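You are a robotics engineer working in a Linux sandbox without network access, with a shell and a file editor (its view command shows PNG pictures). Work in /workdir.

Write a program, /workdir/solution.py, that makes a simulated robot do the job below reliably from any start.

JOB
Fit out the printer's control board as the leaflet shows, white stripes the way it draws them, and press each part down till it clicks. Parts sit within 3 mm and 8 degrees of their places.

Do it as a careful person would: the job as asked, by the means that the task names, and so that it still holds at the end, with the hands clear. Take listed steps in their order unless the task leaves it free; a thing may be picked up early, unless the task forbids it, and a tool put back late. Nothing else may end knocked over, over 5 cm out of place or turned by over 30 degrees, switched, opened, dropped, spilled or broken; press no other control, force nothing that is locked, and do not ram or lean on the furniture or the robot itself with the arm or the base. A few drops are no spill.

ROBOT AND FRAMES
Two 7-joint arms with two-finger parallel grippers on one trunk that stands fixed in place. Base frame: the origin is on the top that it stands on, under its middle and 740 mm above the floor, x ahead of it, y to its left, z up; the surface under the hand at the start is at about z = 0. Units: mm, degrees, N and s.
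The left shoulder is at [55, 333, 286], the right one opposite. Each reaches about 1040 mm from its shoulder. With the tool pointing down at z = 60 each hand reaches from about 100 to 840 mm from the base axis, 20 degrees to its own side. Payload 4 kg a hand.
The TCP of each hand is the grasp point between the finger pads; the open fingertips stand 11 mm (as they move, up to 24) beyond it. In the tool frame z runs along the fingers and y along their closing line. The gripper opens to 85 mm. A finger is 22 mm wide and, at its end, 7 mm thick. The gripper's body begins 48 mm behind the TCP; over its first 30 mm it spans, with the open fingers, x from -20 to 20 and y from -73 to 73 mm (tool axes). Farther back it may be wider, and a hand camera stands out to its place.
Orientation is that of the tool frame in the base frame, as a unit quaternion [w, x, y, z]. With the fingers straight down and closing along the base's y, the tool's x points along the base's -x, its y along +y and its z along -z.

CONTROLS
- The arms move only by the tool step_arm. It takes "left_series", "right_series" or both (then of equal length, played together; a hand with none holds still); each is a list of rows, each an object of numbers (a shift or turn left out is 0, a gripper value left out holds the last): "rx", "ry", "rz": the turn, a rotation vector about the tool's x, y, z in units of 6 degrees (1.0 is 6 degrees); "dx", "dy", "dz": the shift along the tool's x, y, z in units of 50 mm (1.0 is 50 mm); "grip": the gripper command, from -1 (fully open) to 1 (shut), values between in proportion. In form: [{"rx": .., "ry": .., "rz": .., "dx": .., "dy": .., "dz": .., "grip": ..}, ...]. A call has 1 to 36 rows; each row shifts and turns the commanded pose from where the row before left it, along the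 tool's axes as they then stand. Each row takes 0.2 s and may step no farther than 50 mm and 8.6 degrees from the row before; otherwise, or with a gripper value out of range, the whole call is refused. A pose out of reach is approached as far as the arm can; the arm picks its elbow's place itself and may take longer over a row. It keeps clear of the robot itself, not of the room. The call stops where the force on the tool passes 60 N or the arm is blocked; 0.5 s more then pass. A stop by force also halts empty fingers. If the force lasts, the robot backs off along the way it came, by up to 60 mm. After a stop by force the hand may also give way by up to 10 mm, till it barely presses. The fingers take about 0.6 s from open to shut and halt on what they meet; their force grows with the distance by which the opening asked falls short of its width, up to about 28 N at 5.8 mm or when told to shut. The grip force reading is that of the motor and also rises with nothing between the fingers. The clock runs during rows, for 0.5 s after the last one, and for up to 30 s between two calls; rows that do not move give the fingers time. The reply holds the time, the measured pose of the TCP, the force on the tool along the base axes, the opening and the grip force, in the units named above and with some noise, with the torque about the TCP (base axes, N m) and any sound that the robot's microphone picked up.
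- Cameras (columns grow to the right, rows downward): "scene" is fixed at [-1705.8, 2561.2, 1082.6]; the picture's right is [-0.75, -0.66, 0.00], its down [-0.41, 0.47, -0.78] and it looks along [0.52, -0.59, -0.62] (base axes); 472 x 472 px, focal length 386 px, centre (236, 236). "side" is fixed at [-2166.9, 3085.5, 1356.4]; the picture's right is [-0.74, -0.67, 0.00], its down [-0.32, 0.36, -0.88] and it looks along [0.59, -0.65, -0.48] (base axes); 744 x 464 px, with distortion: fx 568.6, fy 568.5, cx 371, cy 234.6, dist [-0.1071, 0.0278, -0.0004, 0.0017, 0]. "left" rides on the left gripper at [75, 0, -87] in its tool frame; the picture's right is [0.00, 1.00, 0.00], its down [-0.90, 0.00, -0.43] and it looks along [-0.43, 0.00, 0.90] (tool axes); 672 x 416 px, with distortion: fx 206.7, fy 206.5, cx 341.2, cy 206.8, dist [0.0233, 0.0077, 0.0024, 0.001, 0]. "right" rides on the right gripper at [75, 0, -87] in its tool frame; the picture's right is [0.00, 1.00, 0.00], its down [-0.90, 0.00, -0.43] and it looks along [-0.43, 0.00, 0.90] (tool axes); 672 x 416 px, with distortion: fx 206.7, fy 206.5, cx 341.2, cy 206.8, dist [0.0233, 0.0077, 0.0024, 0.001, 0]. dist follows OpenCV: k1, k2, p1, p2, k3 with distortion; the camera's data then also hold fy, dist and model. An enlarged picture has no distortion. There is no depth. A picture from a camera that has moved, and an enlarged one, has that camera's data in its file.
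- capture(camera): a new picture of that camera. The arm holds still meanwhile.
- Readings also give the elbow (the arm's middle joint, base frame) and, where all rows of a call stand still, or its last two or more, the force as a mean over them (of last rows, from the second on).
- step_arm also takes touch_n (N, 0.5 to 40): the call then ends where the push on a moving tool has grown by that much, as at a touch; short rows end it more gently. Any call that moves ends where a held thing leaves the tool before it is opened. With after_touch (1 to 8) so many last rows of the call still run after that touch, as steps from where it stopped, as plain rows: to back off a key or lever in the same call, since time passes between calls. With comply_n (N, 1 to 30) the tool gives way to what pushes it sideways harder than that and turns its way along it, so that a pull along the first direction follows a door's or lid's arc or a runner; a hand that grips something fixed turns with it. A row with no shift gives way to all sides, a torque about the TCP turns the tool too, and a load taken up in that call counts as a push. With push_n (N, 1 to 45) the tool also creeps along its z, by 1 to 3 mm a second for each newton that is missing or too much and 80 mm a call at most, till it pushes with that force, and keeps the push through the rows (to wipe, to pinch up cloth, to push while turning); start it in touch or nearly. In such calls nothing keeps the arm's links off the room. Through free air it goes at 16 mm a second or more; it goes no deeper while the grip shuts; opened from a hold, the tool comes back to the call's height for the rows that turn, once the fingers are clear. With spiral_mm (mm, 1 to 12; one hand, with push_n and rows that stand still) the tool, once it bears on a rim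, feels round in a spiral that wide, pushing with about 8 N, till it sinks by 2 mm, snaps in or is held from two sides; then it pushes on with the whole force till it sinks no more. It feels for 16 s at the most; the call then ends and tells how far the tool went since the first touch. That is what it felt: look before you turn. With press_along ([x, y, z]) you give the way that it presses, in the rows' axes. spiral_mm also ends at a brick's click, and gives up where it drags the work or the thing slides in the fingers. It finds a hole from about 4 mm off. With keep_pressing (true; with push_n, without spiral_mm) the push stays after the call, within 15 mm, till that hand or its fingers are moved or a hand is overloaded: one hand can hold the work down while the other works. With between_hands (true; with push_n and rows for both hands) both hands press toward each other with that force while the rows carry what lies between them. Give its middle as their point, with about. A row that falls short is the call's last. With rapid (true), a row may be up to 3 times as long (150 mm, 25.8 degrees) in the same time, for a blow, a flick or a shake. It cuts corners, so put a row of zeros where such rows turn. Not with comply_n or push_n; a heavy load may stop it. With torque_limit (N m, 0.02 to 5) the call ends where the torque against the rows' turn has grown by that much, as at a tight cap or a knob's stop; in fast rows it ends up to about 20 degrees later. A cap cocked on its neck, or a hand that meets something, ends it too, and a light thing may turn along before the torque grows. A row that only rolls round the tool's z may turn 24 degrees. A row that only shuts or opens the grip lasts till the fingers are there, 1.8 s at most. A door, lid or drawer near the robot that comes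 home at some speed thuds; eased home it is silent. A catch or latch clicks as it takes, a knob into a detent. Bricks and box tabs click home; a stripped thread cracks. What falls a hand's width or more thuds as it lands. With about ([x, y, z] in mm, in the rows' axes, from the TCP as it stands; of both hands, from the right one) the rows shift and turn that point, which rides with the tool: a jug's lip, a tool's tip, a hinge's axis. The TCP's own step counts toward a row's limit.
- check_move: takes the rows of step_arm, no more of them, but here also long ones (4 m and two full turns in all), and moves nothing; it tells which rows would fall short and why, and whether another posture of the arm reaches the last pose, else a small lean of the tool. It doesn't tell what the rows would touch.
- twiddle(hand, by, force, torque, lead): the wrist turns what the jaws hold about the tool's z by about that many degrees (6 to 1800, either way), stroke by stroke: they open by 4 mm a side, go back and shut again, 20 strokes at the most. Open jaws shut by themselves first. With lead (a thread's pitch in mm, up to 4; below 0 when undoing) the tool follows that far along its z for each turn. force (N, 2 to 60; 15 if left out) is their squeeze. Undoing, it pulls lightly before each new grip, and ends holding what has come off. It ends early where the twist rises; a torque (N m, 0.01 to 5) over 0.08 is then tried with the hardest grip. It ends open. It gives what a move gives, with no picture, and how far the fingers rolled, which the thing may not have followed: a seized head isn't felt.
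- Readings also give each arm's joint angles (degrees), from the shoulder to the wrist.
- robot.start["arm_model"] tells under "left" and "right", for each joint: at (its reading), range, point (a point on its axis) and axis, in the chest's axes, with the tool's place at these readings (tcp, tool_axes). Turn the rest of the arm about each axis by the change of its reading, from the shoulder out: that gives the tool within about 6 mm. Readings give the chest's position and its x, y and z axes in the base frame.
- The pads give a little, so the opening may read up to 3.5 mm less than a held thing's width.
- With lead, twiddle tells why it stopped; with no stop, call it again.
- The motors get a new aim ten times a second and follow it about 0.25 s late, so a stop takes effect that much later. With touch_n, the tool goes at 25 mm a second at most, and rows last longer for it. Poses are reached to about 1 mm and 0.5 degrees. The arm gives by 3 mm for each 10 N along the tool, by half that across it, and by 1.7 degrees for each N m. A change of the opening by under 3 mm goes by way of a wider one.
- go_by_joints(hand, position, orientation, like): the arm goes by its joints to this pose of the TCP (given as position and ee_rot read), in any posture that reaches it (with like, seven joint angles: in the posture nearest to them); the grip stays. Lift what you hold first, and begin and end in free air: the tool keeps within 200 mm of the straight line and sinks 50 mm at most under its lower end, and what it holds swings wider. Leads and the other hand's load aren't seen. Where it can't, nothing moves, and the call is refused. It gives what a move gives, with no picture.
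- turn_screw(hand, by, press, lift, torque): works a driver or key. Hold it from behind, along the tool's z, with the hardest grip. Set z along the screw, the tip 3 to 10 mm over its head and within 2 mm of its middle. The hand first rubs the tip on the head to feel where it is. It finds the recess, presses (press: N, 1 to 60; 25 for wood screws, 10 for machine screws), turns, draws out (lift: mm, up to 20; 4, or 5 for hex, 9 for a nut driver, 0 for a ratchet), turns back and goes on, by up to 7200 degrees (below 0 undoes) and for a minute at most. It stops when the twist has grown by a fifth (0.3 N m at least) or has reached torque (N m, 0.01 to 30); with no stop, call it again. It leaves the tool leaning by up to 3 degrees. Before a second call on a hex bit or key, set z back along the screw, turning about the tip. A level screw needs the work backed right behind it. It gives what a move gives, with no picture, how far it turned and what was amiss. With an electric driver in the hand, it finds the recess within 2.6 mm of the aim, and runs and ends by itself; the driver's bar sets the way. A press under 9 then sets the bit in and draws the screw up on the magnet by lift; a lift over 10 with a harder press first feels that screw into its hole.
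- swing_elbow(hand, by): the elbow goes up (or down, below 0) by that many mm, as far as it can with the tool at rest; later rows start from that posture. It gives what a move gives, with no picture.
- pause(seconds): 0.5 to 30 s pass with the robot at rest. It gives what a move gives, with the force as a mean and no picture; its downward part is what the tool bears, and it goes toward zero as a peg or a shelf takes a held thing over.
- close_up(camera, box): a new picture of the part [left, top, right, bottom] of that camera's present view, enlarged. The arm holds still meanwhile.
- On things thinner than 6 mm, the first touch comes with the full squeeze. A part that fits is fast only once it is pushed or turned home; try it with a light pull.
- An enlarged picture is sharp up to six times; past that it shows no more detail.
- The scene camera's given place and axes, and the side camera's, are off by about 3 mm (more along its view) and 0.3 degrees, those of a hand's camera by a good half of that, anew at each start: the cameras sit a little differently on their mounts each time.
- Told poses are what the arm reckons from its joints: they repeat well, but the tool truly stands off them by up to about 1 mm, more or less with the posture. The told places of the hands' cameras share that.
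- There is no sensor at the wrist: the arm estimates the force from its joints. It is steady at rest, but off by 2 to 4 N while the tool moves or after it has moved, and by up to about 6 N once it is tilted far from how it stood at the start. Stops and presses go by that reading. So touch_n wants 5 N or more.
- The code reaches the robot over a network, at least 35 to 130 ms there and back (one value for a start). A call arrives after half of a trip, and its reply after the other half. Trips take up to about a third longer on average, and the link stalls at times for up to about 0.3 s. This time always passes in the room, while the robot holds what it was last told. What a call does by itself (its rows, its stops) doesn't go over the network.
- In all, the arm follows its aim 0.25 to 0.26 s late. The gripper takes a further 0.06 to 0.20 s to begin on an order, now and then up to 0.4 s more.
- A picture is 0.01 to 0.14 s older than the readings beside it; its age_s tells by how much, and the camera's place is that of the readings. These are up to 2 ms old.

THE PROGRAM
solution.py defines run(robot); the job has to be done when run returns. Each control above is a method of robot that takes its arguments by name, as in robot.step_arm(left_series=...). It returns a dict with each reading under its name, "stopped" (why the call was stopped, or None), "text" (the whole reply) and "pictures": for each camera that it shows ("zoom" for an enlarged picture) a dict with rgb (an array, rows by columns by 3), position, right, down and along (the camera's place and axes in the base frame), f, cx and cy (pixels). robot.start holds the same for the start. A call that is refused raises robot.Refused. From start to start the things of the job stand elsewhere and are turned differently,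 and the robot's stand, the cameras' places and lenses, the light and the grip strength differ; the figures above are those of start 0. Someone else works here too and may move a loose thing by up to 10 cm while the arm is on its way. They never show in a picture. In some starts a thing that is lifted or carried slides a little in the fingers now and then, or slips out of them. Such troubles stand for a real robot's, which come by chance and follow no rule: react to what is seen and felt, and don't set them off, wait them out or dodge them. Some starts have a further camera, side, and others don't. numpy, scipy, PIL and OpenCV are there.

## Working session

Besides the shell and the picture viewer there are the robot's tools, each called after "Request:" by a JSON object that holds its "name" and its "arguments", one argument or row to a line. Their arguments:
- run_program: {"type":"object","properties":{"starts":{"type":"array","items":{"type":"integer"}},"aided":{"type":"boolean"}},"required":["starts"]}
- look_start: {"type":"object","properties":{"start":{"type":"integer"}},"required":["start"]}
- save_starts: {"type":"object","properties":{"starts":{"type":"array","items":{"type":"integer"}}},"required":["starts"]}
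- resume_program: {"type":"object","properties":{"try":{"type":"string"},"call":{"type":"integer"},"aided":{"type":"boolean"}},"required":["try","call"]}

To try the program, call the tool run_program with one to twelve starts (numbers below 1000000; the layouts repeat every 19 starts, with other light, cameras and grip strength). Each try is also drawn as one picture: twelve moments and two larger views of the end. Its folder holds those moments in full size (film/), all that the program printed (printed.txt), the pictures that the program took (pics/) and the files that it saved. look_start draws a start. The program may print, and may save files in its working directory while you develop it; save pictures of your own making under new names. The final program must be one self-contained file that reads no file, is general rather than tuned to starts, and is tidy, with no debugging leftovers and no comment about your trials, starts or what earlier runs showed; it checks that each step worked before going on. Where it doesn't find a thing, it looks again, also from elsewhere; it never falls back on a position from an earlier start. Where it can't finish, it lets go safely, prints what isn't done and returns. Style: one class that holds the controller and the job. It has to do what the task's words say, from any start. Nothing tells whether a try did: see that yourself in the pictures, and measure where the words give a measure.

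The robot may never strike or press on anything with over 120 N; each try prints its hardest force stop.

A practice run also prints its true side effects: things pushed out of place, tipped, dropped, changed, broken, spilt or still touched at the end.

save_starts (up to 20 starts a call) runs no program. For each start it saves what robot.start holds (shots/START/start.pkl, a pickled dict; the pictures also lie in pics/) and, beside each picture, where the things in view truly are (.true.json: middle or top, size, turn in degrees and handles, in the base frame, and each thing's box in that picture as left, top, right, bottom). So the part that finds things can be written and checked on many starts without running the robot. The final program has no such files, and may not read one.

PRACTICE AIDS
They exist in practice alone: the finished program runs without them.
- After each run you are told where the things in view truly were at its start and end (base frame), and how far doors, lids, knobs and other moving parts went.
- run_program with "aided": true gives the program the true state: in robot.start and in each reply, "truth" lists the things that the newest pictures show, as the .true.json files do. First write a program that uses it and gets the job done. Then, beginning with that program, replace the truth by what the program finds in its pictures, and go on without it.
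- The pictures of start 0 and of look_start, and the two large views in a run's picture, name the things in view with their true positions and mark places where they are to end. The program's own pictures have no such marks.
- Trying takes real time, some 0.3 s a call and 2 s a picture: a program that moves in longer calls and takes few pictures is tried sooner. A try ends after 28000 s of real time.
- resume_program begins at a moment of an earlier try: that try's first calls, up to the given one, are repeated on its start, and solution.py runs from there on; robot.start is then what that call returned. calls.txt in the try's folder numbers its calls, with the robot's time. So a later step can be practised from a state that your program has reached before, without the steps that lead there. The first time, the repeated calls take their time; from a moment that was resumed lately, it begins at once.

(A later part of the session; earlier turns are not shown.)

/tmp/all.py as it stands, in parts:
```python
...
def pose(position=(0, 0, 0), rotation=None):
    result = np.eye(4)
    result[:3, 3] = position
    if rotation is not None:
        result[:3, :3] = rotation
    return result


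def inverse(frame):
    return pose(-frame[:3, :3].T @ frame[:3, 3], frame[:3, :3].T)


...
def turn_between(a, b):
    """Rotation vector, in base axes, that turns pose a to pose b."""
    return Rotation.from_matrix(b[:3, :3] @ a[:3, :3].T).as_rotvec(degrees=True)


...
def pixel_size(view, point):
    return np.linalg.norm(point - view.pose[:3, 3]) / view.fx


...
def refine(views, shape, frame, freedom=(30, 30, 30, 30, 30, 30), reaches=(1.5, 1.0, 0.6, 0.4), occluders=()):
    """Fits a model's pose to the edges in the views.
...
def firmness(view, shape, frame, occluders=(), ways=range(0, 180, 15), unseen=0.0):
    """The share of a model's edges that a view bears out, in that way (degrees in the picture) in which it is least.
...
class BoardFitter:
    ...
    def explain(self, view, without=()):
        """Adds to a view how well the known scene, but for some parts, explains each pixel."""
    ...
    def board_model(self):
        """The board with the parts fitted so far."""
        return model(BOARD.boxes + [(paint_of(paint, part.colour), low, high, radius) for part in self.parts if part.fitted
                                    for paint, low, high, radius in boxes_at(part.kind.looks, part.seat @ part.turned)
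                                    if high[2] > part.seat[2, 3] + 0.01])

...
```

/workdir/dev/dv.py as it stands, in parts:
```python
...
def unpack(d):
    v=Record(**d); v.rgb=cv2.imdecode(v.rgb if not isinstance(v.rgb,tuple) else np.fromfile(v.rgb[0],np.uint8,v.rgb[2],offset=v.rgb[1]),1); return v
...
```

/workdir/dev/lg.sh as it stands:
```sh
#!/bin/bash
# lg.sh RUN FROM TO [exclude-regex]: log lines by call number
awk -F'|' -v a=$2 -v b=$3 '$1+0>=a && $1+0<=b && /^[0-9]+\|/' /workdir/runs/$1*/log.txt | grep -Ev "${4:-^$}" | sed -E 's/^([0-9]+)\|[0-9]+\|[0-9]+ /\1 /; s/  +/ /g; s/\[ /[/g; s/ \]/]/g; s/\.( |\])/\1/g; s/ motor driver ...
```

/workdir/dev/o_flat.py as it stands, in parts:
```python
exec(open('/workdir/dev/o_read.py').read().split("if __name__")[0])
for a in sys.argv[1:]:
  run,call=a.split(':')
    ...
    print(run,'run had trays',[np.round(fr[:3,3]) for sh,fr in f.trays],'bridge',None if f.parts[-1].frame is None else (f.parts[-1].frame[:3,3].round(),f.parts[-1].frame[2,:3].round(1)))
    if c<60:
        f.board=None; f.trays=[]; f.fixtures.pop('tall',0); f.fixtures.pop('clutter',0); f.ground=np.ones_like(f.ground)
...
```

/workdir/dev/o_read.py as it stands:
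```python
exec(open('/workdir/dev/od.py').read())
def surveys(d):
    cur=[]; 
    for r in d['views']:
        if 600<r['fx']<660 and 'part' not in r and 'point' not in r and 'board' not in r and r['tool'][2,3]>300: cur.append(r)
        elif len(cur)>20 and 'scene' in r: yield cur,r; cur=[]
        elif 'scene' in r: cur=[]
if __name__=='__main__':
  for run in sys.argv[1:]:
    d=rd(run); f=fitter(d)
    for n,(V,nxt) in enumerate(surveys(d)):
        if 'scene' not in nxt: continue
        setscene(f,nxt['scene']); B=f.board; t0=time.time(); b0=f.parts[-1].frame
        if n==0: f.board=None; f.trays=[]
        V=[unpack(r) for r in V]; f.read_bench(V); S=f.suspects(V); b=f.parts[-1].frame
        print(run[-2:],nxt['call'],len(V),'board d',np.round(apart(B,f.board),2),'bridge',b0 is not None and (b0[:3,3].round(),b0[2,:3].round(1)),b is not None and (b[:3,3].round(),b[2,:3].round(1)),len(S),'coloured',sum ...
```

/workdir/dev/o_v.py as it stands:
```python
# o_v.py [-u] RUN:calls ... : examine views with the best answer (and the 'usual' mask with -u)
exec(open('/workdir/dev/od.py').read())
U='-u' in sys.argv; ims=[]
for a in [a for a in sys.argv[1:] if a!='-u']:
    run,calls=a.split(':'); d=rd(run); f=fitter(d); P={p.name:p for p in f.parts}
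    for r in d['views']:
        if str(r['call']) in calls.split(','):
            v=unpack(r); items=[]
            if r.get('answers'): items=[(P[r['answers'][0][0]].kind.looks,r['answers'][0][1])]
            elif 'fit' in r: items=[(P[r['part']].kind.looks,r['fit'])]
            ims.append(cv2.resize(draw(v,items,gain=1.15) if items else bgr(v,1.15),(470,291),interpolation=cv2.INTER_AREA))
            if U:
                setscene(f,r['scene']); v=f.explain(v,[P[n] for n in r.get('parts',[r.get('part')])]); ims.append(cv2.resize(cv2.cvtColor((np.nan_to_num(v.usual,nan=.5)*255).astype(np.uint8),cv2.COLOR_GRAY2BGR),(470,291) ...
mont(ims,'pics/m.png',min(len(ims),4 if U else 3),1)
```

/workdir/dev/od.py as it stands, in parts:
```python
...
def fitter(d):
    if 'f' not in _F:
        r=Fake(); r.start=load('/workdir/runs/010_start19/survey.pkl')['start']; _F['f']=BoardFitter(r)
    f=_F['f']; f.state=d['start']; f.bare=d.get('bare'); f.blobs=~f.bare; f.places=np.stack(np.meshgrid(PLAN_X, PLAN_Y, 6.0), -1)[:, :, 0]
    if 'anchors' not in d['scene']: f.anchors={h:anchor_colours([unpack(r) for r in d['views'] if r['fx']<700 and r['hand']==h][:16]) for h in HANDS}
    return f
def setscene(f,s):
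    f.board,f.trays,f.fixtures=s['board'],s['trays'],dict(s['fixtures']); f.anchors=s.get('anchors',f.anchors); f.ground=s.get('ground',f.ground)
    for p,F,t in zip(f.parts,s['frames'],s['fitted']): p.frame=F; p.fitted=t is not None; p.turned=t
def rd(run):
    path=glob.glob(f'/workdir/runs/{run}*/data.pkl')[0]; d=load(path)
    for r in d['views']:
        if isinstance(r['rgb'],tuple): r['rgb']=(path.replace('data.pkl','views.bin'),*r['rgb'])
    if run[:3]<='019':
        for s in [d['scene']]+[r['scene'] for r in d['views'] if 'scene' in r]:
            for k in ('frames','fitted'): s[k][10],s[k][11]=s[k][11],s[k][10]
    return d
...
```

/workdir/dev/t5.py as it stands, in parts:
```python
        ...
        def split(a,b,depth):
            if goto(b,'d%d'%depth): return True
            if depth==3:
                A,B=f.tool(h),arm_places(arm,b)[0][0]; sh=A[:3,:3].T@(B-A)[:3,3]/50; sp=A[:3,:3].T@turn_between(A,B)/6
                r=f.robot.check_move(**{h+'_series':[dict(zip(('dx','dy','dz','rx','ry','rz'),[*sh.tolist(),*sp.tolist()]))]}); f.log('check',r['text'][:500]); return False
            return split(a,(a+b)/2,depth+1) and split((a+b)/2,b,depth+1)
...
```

View /workdir/pics/m.png

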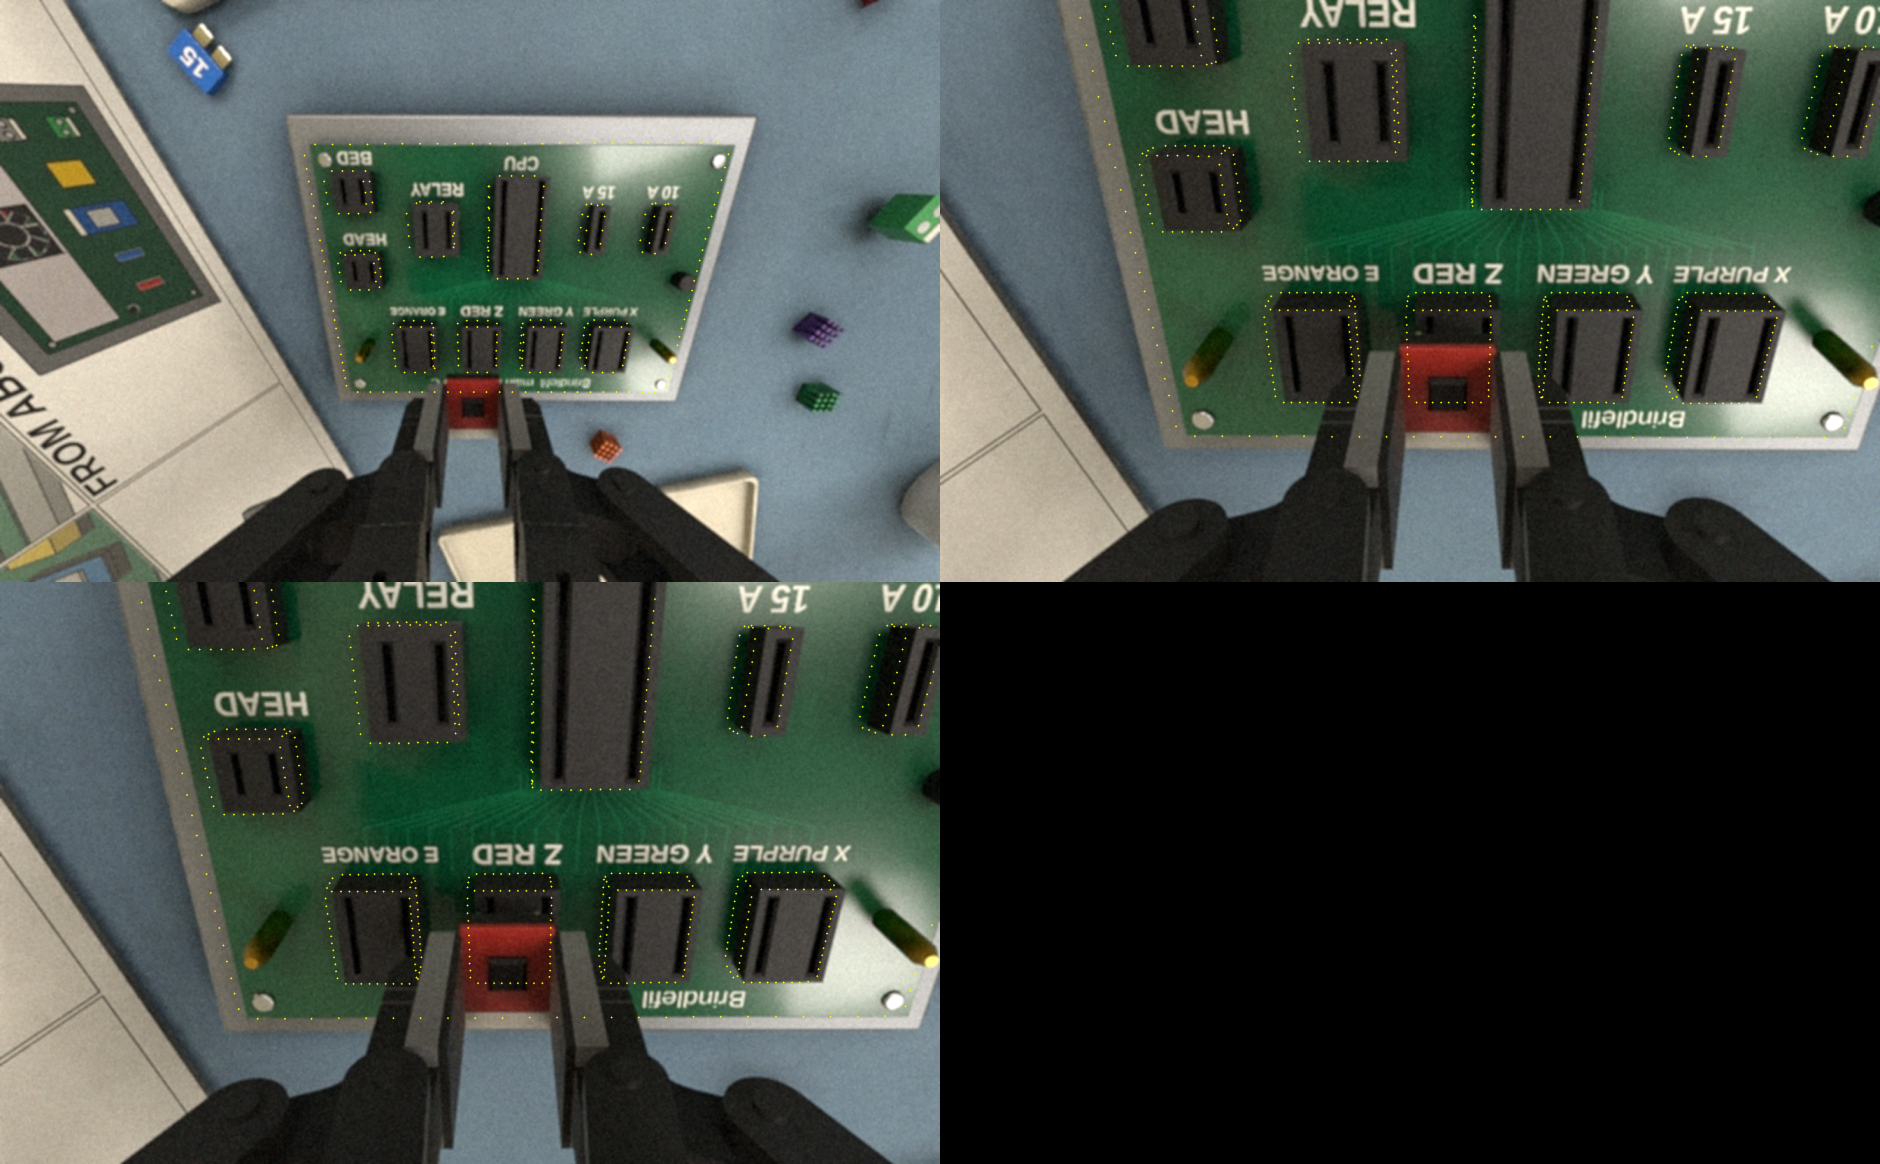

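```bash
cd /workdir; cat > dev/o_bfit.py <<'E'
exec(open('/workdir/dev/od.py').read())
run,calls=sys.argv[1].split(':'); d=rd(run); f=fitter(d)
for r in d['views']:
    if str(r['call']) in calls.split(',') and 'board' in r:
        v=unpack(r); setscene(f,r['scene']); f.explain(v,[p for p in f.parts if p.fitted]); B=r['prior']; M=f.board_model()
        print(r['call'],'pixel %.2f'%pixel_size(v,B[:3,3]),'prior',B[:3,3].round(1), 'run',r['board'][:3,3].round(1))
        for dx in (-4,-3,-2,-1,0,1,2,3,4):
            F,s=refine([v],M,B@pose((dx,0,0)),(2, 2, 0.5, 0.1, 0.1, 0.7), (3, 2, 1.5, 1, 0.6), v.occluders)
            print('  ',dx,(inverse(B)@F)[:3,3].round(2),turn_between(B,F).round(2),'s %.2f firm %.2f'%(s,firmness(v,M,F,v.occluders)))
E
python3 dev/o_bfit.py 030_start158:872,876; grep -h ' board ' runs/029*/log.txt runs/030*/log.txt runs/028*/log.txt runs/027*/log.txt | grep -o 's[0-9.]*$' | cut -c2-4 | sort | uniq -c
```

```text
872 pixel 0.77 prior [341.4  81.2   0.3] run [340.7  82.    0.4]
   -4 [-2.93  0.88 -0.25] [0.01 0.   0.06] s 0.48 firm 0.46
   -3 [-2.91  0.88 -0.24] [0.01 0.   0.07] s 0.49 firm 0.46
   -2 [-1.03  0.69  0.08] [0.   0.   0.22] s 0.48 firm 0.44
   -1 [-0.98  0.68  0.1 ] [0.   0.   0.23] s 0.49 firm 0.45
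   0 [-0.91  0.65  0.1 ] [0.   0.   0.23] s 0.49 firm 0.47
   1 [-0.6   0.66  0.14] [0.   0.   0.19] s 0.53 firm 0.50
   2 [-0.26  0.72  0.11] [ 0.   -0.    0.17] s 0.48 firm 0.42
   3 [0.24 0.75 0.02] [0.   0.   0.16] s 0.45 firm 0.39
   4 [ 2.96  0.9  -0.17] [0.   0.   0.13] s 0.33 firm 0.20
876 pixel 0.36 prior [340.7  82.    0.4] run [340.4  82.4   0.3]
   -4 [-2.51  0.42 -0.59] [ 0.02  0.   -0.28] s 0.71 firm 0.67
   -3 [-2.51  0.42 -0.59] [ 0.01  0.   -0.28] s 0.71 firm 0.67
   -2 [-2.51  0.42 -0.59] [ 0.01  0.   -0.28] s 0.71 firm 0.67
   -1 [-1.34  0.63 -0.97] [ 0.01  0.02 -0.08] s 0.35 firm 0.18
   0 [-0.43  0.2  -0.14] [ 0.01 -0.01 -0.15] s 0.49 firm 0.36
   1 [ 0.23 -0.3   0.72] [ 0.01  0.01 -0.  ] s 0.41 firm 0.32
   2 [ 1.11 -0.18  0.52] [-0.01  0.01 -0.16] s 0.43 firm 0.34
   3 [ 1.35 -0.01  0.2 ] [-0.01  0.01 -0.15] s 0.43 firm 0.34
   4 [ 3.9   0.16 -0.13] [ 0.   0.  -0.2] s 0.32 firm 0.18
      2 0.3
      6 0.4
     20 0.5
     79 0.6
    364 0.7
    424 0.8
     98 0.9
```

```bash
cd /workdir; cat > dev/o_bfit2.py <<'E'
exec(open('/workdir/dev/od.py').read())
run,calls=sys.argv[1].split(':'); d=rd(run); f=fitter(d)
for r in d['views']:
    if (str(r['call']) in calls.split(',') or calls=='all') and 'board' in r:
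        v=unpack(r); setscene(f,r['scene']); f.explain(v,[p for p in f.parts if p.fitted]); B=r['prior']; M=f.board_model()
        o=[]
        for dx in (-2.5,0,2.5):
            F,s=refine([v],M,B@pose((dx,0,0)),(3, 3, 5, 2, 2, 1), (3, 2, 1.5, 1, 0.6), v.occluders); o.append((s,F))
        s,F=max(o,key=lambda x:x[0]); print(r['call'],r['hand'],F[:3,3].round(1),turn_between(B,F).round(2),'s %.2f'%s, 'mount',(inverse(v.tool)@v.pose)[:3,3].round(1))
E
python3 dev/o_bfit2.py 030_start158:all
```

```text
872 left [340.3  80.2   3. ] [0.7  0.28 0.04] s 0.59 mount [ 75.7   0.8 -86.2]
876 left [338.5  83.3  -0.3] [ 0.15 -0.04 -0.28] s 0.71 mount [ 75.7   0.8 -86.2]
899 left [339.8  82.9  -0.8] [0.87 1.73 0.24] s 0.51 mount [ 75.7   0.8 -86.2]
903 left [338.6  83.2   0.1] [ 0.2  -0.06 -0.3 ] s 0.72 mount [ 75.7   0.8 -86.2]
926 left [339.4  82.    2.9] [0.4  0.29 0.48] s 0.57 mount [ 75.7   0.8 -86.2]
930 left [338.2  84.2  -0.3] [ 0.18 -0.   -0.1 ] s 0.71 mount [ 75.7   0.8 -86.2]
934 left [339.   83.9  -0.8] [0.91 1.67 0.05] s 0.53 mount [ 75.7   0.8 -86.2]
938 left [338.   84.2  -0.2] [ 0.2   0.02 -0.19] s 0.70 mount [ 75.7   0.8 -86.2]
961 left [338.8  84.6  -0.8] [0.91 1.71 0.49] s 0.52 mount [ 75.7   0.8 -86.2]
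965 left [337.8  84.8   0. ] [ 0.22 -0.09 -0.1 ] s 0.71 mount [ 75.7   0.8 -86.2]
988 left [339.1  83.8   2.3] [1.07 0.82 0.26] s 0.57 mount [ 75.7   0.8 -86.2]
992 left [337.4  85.7   0. ] [ 0.21 -0.03 -0.08] s 0.71 mount [ 75.7   0.8 -86.2]
1001 left [338.4  85.9  -0. ] [ 0.17 -0.3  -0.27] s 0.70 mount [ 75.7   0.8 -86.2]
```

```bash
cd /workdir; for s in 154 157; do echo == $s; W=170 dev/lg.sh 030_start$s 914 2000 'slide True|snap|None n0|340 855|390 795|nothing|board True|hold True|sight|set_gap|File|\^\^|    ' | tail -22; tail -n 3 runs/030_start$s/log.txt | cut -c1-150; done; echo == 164;  W=170 dev/lg.sh 030_start164 594 760 'slide True|snap|None n0|340 855|390 795|board True|hold True|sight|set_gap' | head -40
```

```text
== 154
914 ===== greyP greyP c[177 140.8 11.7] up[0 0 1] yaw-1
914 plan greyP right w16 lean0 c0.7 cost 1.3 SEAT
929 plan greyP right w16 lean0 c0.7 cost 0.9 SEAT
938 press_in True at [0.4 0.2 0.5] []
943 seat True True [0.1 -0.1 0.4] [0.4 0.8 0.2] f0.95
943 FITTED greyP
943 ===== greenP greenP c[86.6 -112.3 11.6] up[0 0 1] yaw-125
943 plan greenP left w16 lean-30 c0.7 cost 8.4 STAGE greenP c[176 100 11.6] up[0 0 1] yaw-150
958 plan greenP left w16 lean-30 c0.7 cost 7.7 STAGE greenP c[176 100 11.6] up[0 0 1] yaw-150
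962 slide False z27.0 err[0.2 -0.3 1.4] F[2 -2 2] stopped in row 5 (left hand): the force on the tool changed by as much as was asked; the commanded pose now lies on the 
967 plan greenP right w16 lean0 c1.1 cost 1.9 SEAT
981 plan greenP right w16 lean0 c1.1 cost 1.5 SEAT
990 press_in True at [0.1 0.1 0] []
995 seat True True [0.1 -0.1 -0.3] [0.3 0 -0.1] f0.76
995 FITTED greenP
995 ===== pale fan bridge pale fan bridge c[438.5 458.1 23.5] up[0 0 1] yaw90
995 plan pale fan bridge left w44 lean0 c2.0 cost 2.4 SEAT
1008 plan pale fan bridge left w44 lean0 c2.0 cost 2.0 SEAT
1010 TESTDROP pale fan bridge [61 -3 93] [378 145 174]
1060 survey missing [] (114s)
1060 plan pale fan bridge right w40 lean-75 c6.2 cost 26.6 STAGE pale fan bridge c[192 100 20.7] up[0 0.99 0.12] yaw90
1060 Traceback (most recent call last):
                              ^^^^^^^^^^^^^^^^^^^^^^^^^^^^^^
RuntimeError: time cap

== 157
923 press_in True at [0.3 -0.4 -0.8] [] (8s)
928 seat True True [0.5 -0.3 0.1] [0.2 0.2 0.2] f0.91
928 FITTED greyP
928 plan greenP left w16 lean0 c1.1 cost 1.5 SEAT
938 plan greenP left w16 lean0 c1.1 cost 1.5 SEAT
947 press_in True at [0.4 0.3 0.1] []
952 seat True True [-0.1 0.3 0.4] [1.6 0.5 0] f0.87
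952 FITTED greenP
952 ===== pale fan bridge pale fan bridge c[555.3 315.6 23.4] up[0 0 1] yaw117
952 plan pale fan bridge left w44 lean0 c2.0 cost 2.0 SEAT
963 plan pale fan bridge left w44 lean0 c2.0 cost 2.0 SEAT
966 TESTDROP pale fan bridge [71 45 107] [528 87 184]
972 identify left [528 88 6] pale fan bridge c[551.8 159.1 32.7] up[0.13 -0.11 -0.99] yaw8 m 0.17 s 0.35 | other None | alt 0.09
972 travel FAILED left [390 795 430] z[0 0 -1] x[0 -1 0] from [38 33 -2 71 13 79 78]
1016 survey missing [] (109s)
1022 identify right [508 88 24] pale fan bridge c[504.7 86.4 35.3] up[-0.15 0.02 0.99] yaw100 m 0.93 s 0.91 | other None | alt 0.62
1022 look_again pale fan bridge True
1036 slide False z58.5 err[-0.5 0.3 1.7] F[3 -2 2] stopped in row 5 (right hand): the force on the tool changed by as much as was asked; the commanded pose now lies on th
1041 plan pale fan bridge right w44 lean0 c2.0 cost 2.0 SEAT
1041 Traceback (most recent call last):
                              ^^^^^^^^^^^^^^^^^^^^^^^^^^^^^^
RuntimeError: time cap

== 164
594 seat True True [0.4 0.4 0.1] [0.4 0 -0.2] f0.98
594 FITTED red fuse
594 ===== blue fuse blue fuse c[428.7 282.5 2.7] up[1 0 0] yaw147
594 plan blue fuse right w19 lean90 c2.7 cost 17.6 STAGE blue fuse c[224 228 2.7] up[1 0 0] yaw150
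604 plan blue fuse right w19 lean90 c2.7 cost 17.9 STAGE blue fuse c[224 148 2.7] up[1 0 0] yaw-150
613 plan blue fuse left w19 lean-30 c6.1 cost 9.4 SEAT
627 plan blue fuse left w19 lean-30 c5.2 cost 6.2 SEAT
631 TESTDROP blue fuse [-9 37 81] [500 128 106]
639 identify [502 146 30] nothing
639 travel FAILED left [390 795 430] z[0 0 -1] x[0 -1 0] from [30 39 0 89 12 59 53]
685 REFUSED go_by_joints it found no way there; nothing moved
688 identify right [526 122 6] blue fuse c[527.1 121.6 15.7] up[-1 -0.01 -0.08] yaw-174 m 0.64 s 0.98 | other None | alt 0.59
692 identify right [526 122 6] blue fuse c[527 121.7 16.7] up[1 0 0] yaw-89 m 0.63 s 0.81 | other None | alt 0.63
694 identify [410 70 30] nothing
696 identify [420 152 30] nothing
698 identify [418 118 30] nothing
701 identify [538 62 6] nothing
704 identify [532 -292 6] nothing
706 identify [436 -278 6] nothing
708 identify right [364 -308 6] blue fuse c[363.1 -315.8 10] up[0.75 -0.66 -0.03] yaw-179 m 0.20 s 0.27 | other None | alt 0.24
710 identify right [362 -330 6] blue fuse c[363.8 -330.4 5.8] up[-0.9 0.18 0.39] yaw-156 m 0.30 s 0.36 | other None | alt 0.29
714 identify [436 -580 6] nothing
716 identify right [358 -614 6] blue fuse c[350.8 -621.1 12.2] up[0.58 0.41 -0.71] yaw-13 m 0.19 s 0.41 | other None | alt 0.18
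718 identify right [354 -670 6] blue fuse c[347.2 -670.4 10.7] up[-0.55 -0.2 -0.81] yaw-166 m 0.20 s 0.44 | other None | alt 0.19
718 survey missing [] (230s)
718 plan blue fuse None
723 identify right [527 122 17] blue fuse c[532.1 121.8 16.5] up[1 0 0] yaw147 m 0.56 s 0.70 | other None | alt 0.56
727 identify right [527 122 17] blue fuse c[526.8 121.9 16.5] up[1 0 0] yaw-130 m 0.67 s 0.85 | other None | alt 0.66
731 identify right [527 122 17] blue fuse c[526 121.8 16.5] up[1 0 0] yaw-142 m 0.57 s 0.86 | other None | alt 0.52
731 look_again blue fuse False (32s)
754 travel FAILED left [340 855 430] z[0 0 -1] x[0 -1 0] from [-87 -3 3 105 0 78 -90]
```

```bash
cd /workdir; python3 dev/o_v.py 030_start164:688,692,723,727
```

```text
(no output)
```

View /workdir/pics/m.png

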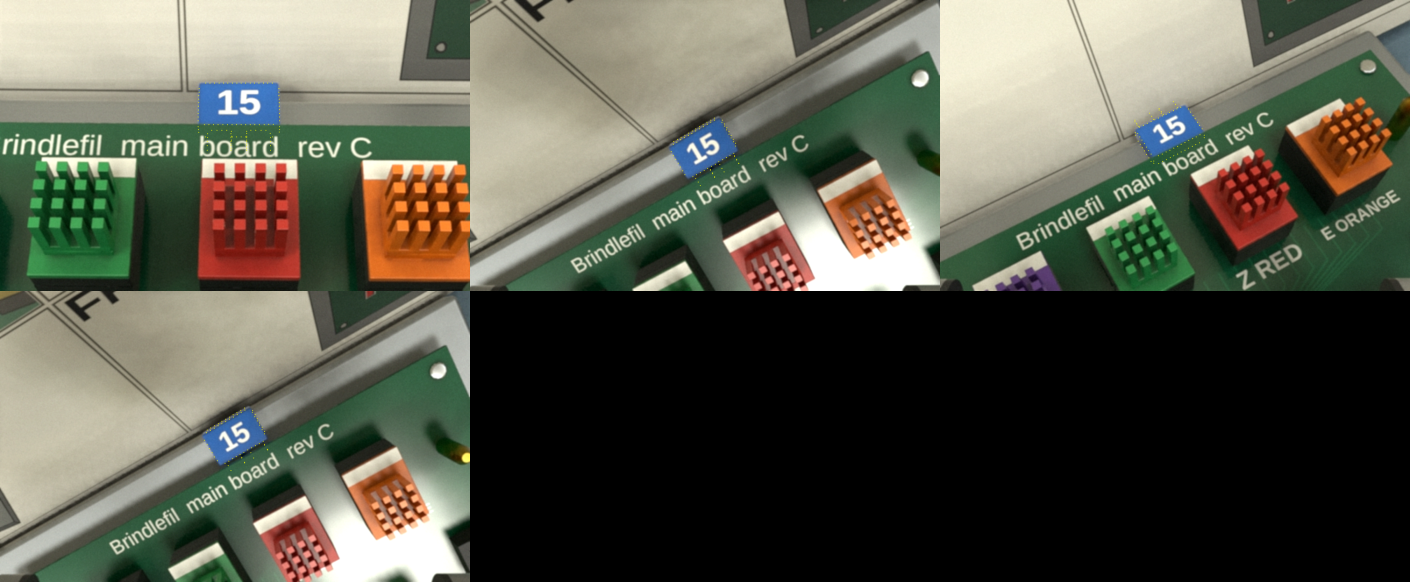

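```bash
cd /workdir; cp -r src bak/src_0212; sed -i "s/^    if c<60:$/    f.fixtures.pop('tall',0)\n    if c<60:/; s/for nm,shape,colour,ups in \[\(.*\)\]:/for nm,shape,colour,ups in [\1][int(os.environ.get('K',0)):]:/; s/^for a in sys.argv/import os\nfor a in sys.argv/" dev/o_flat.py; grep -n "TESTDROP pale\|left the tool" runs/030_start1{59,62}/log.txt runs/029_start140/log.txt | cut -c1-120
(K=3 python3 dev/o_flat.py 030_start154:1010 030_start157:966 029_start140:560 > /tmp/a.txt &  K=3 python3 dev/o_flat.py 030_start159:690 030_start162:555 030_start161:0 > /tmp/b.txt; wait); cat /tmp/a.txt /tmp/b.txt | cut -c1-170
```

```text
runs/030_start159/log.txt:380:695|1324|2059 TESTDROP pale fan bridge [-27. -15. 108.] [534. 193. 181.]
runs/030_start162/log.txt:354:565|990|1641 TESTDROP pale fan bridge [ 65.  15. 108.] [259. 168. 163.]
runs/029_start140/log.txt:70:177|327|637    ! go_by_joints stopped (left hand): the held thing left the tool; the comman
runs/029_start140/log.txt:334:549|992|1667    ! go_by_joints stopped (left hand): the held thing left the tool; the comm
runs/029_start140/log.txt:389:668|1244|2035    ! step_arm stopped in row 4 (left hand): the held thing left the tool; th
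runs/029_start140/log.txt:390:668|1246|2035 slide False z99.5 err[-0.8 -0.4 -0.2] F[-1.  2. -0.] stopped in row 4 (left 
030_start157 run had trays [array([361., 207.,  -1.]), array([ 382., -319.,    0.])] bridge (array([508.,  88.,   0.]), array([-0., -0.,  1.]))
   br [508.  88.] y99 m0.67 s0.46 | [ 485. -563.] y89 m0.57 s0.28 | [ 168. -713.] y-5 m0.53 s0.17
   br [511.  91.] y99 m0.55 s0.25 | [ 160. -732.] y0 m0.54 s0.17 | [ 490. -561.] y89 m0.53 s0.29
   br [ 189. -684.] y-20 m0.63 s0.07 | [114. -14.] y-95 m0.60 s0.08 | [685. 377.] y89 m0.60 s0.25
029_start140 run had trays [array([356., 224.,  -0.]), array([ 363., -327.,   -0.])] bridge (array([578., 294.,  22.]), array([0., 1., 0.]))
   br [547. 279.] y109 m0.60 s0.29 | [ 491. -563.] y-5 m0.57 s0.19 | [233. 540.] y104 m0.52 s0.13
   br [546. 280.] y104 m0.64 s0.28 | [ 488. -566.] y-5 m0.54 s0.18 | [215. 537.] y114 m0.51 s0.13
   br [577. 291.] y-65 m0.78 s0.96 | [110.  11.] y-65 m0.61 s0.14 | [ 201. -721.] y0 m0.60 s0.13
030_start159 run had trays [array([ 364., -328.,    0.]), array([ 364., -329.,    1.])] bridge (array([424., 178.,  47.]), array([-0.,  0., -1.]))
   br [ 483. -556.] y89 m0.57 s0.24 | [422. 176.] y154 m0.50 s0.32 | [ 131. -353.] y-40 m0.48 s0.10
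   br [424. 178.] y149 m0.60 s0.33 | [ 484. -563.] y89 m0.52 s0.38 | [ 156. -737.] y4 m0.50 s0.06
   br [ 159. -677.] y9 m0.63 s0.09 | [ 435. -531.] y64 m0.58 s0.21 | [108. -52.] y-120 m0.57 s0.16
030_start162 run had trays [array([368., 499.,  -0.]), array([385., -17.,  -0.])] bridge (array([149., 287.,  47.]), array([-0., -0., -1.]))
   br [159. 288.] y-110 m0.64 s0.23 | [ 489. -251.] y84 m0.57 s0.17 | [ 484. -440.] y84 m0.53 s0.26
   br [149. 287.] y-110 m0.78 s0.88 | [ 491. -255.] y84 m0.52 s0.18 | [ 109. -677.] y0 m0.51 s0.06
   br [208. 280.] y-100 m0.64 s0.16 | [ 129. -621.] y-10 m0.62 s0.06 | [ 437. -228.] y64 m0.61 s0.19
030_start161 run had trays [array([371., 282.,  -0.]), array([ 348., -252.,   -0.])] bridge (array([550., 329.,  -0.]), array([-0., -0.,  1.]))
   br [550. 329.] y99 m0.80 s0.75 | [ 494. -515.] y-5 m0.57 s0.14 | [554. 224.] y89 m0.54 s0.28
   br [556. 329.] y99 m0.73 s0.40 | [ 494. -517.] y-5 m0.54 s0.11 | [ 596. -611.] y89 m0.53 s0.45
   br [501. 322.] y99 m0.70 s0.26 | [ 185. -675.] y-25 m0.64 s0.09 | [111.  29.] y-65 m0.62 s0.11
```

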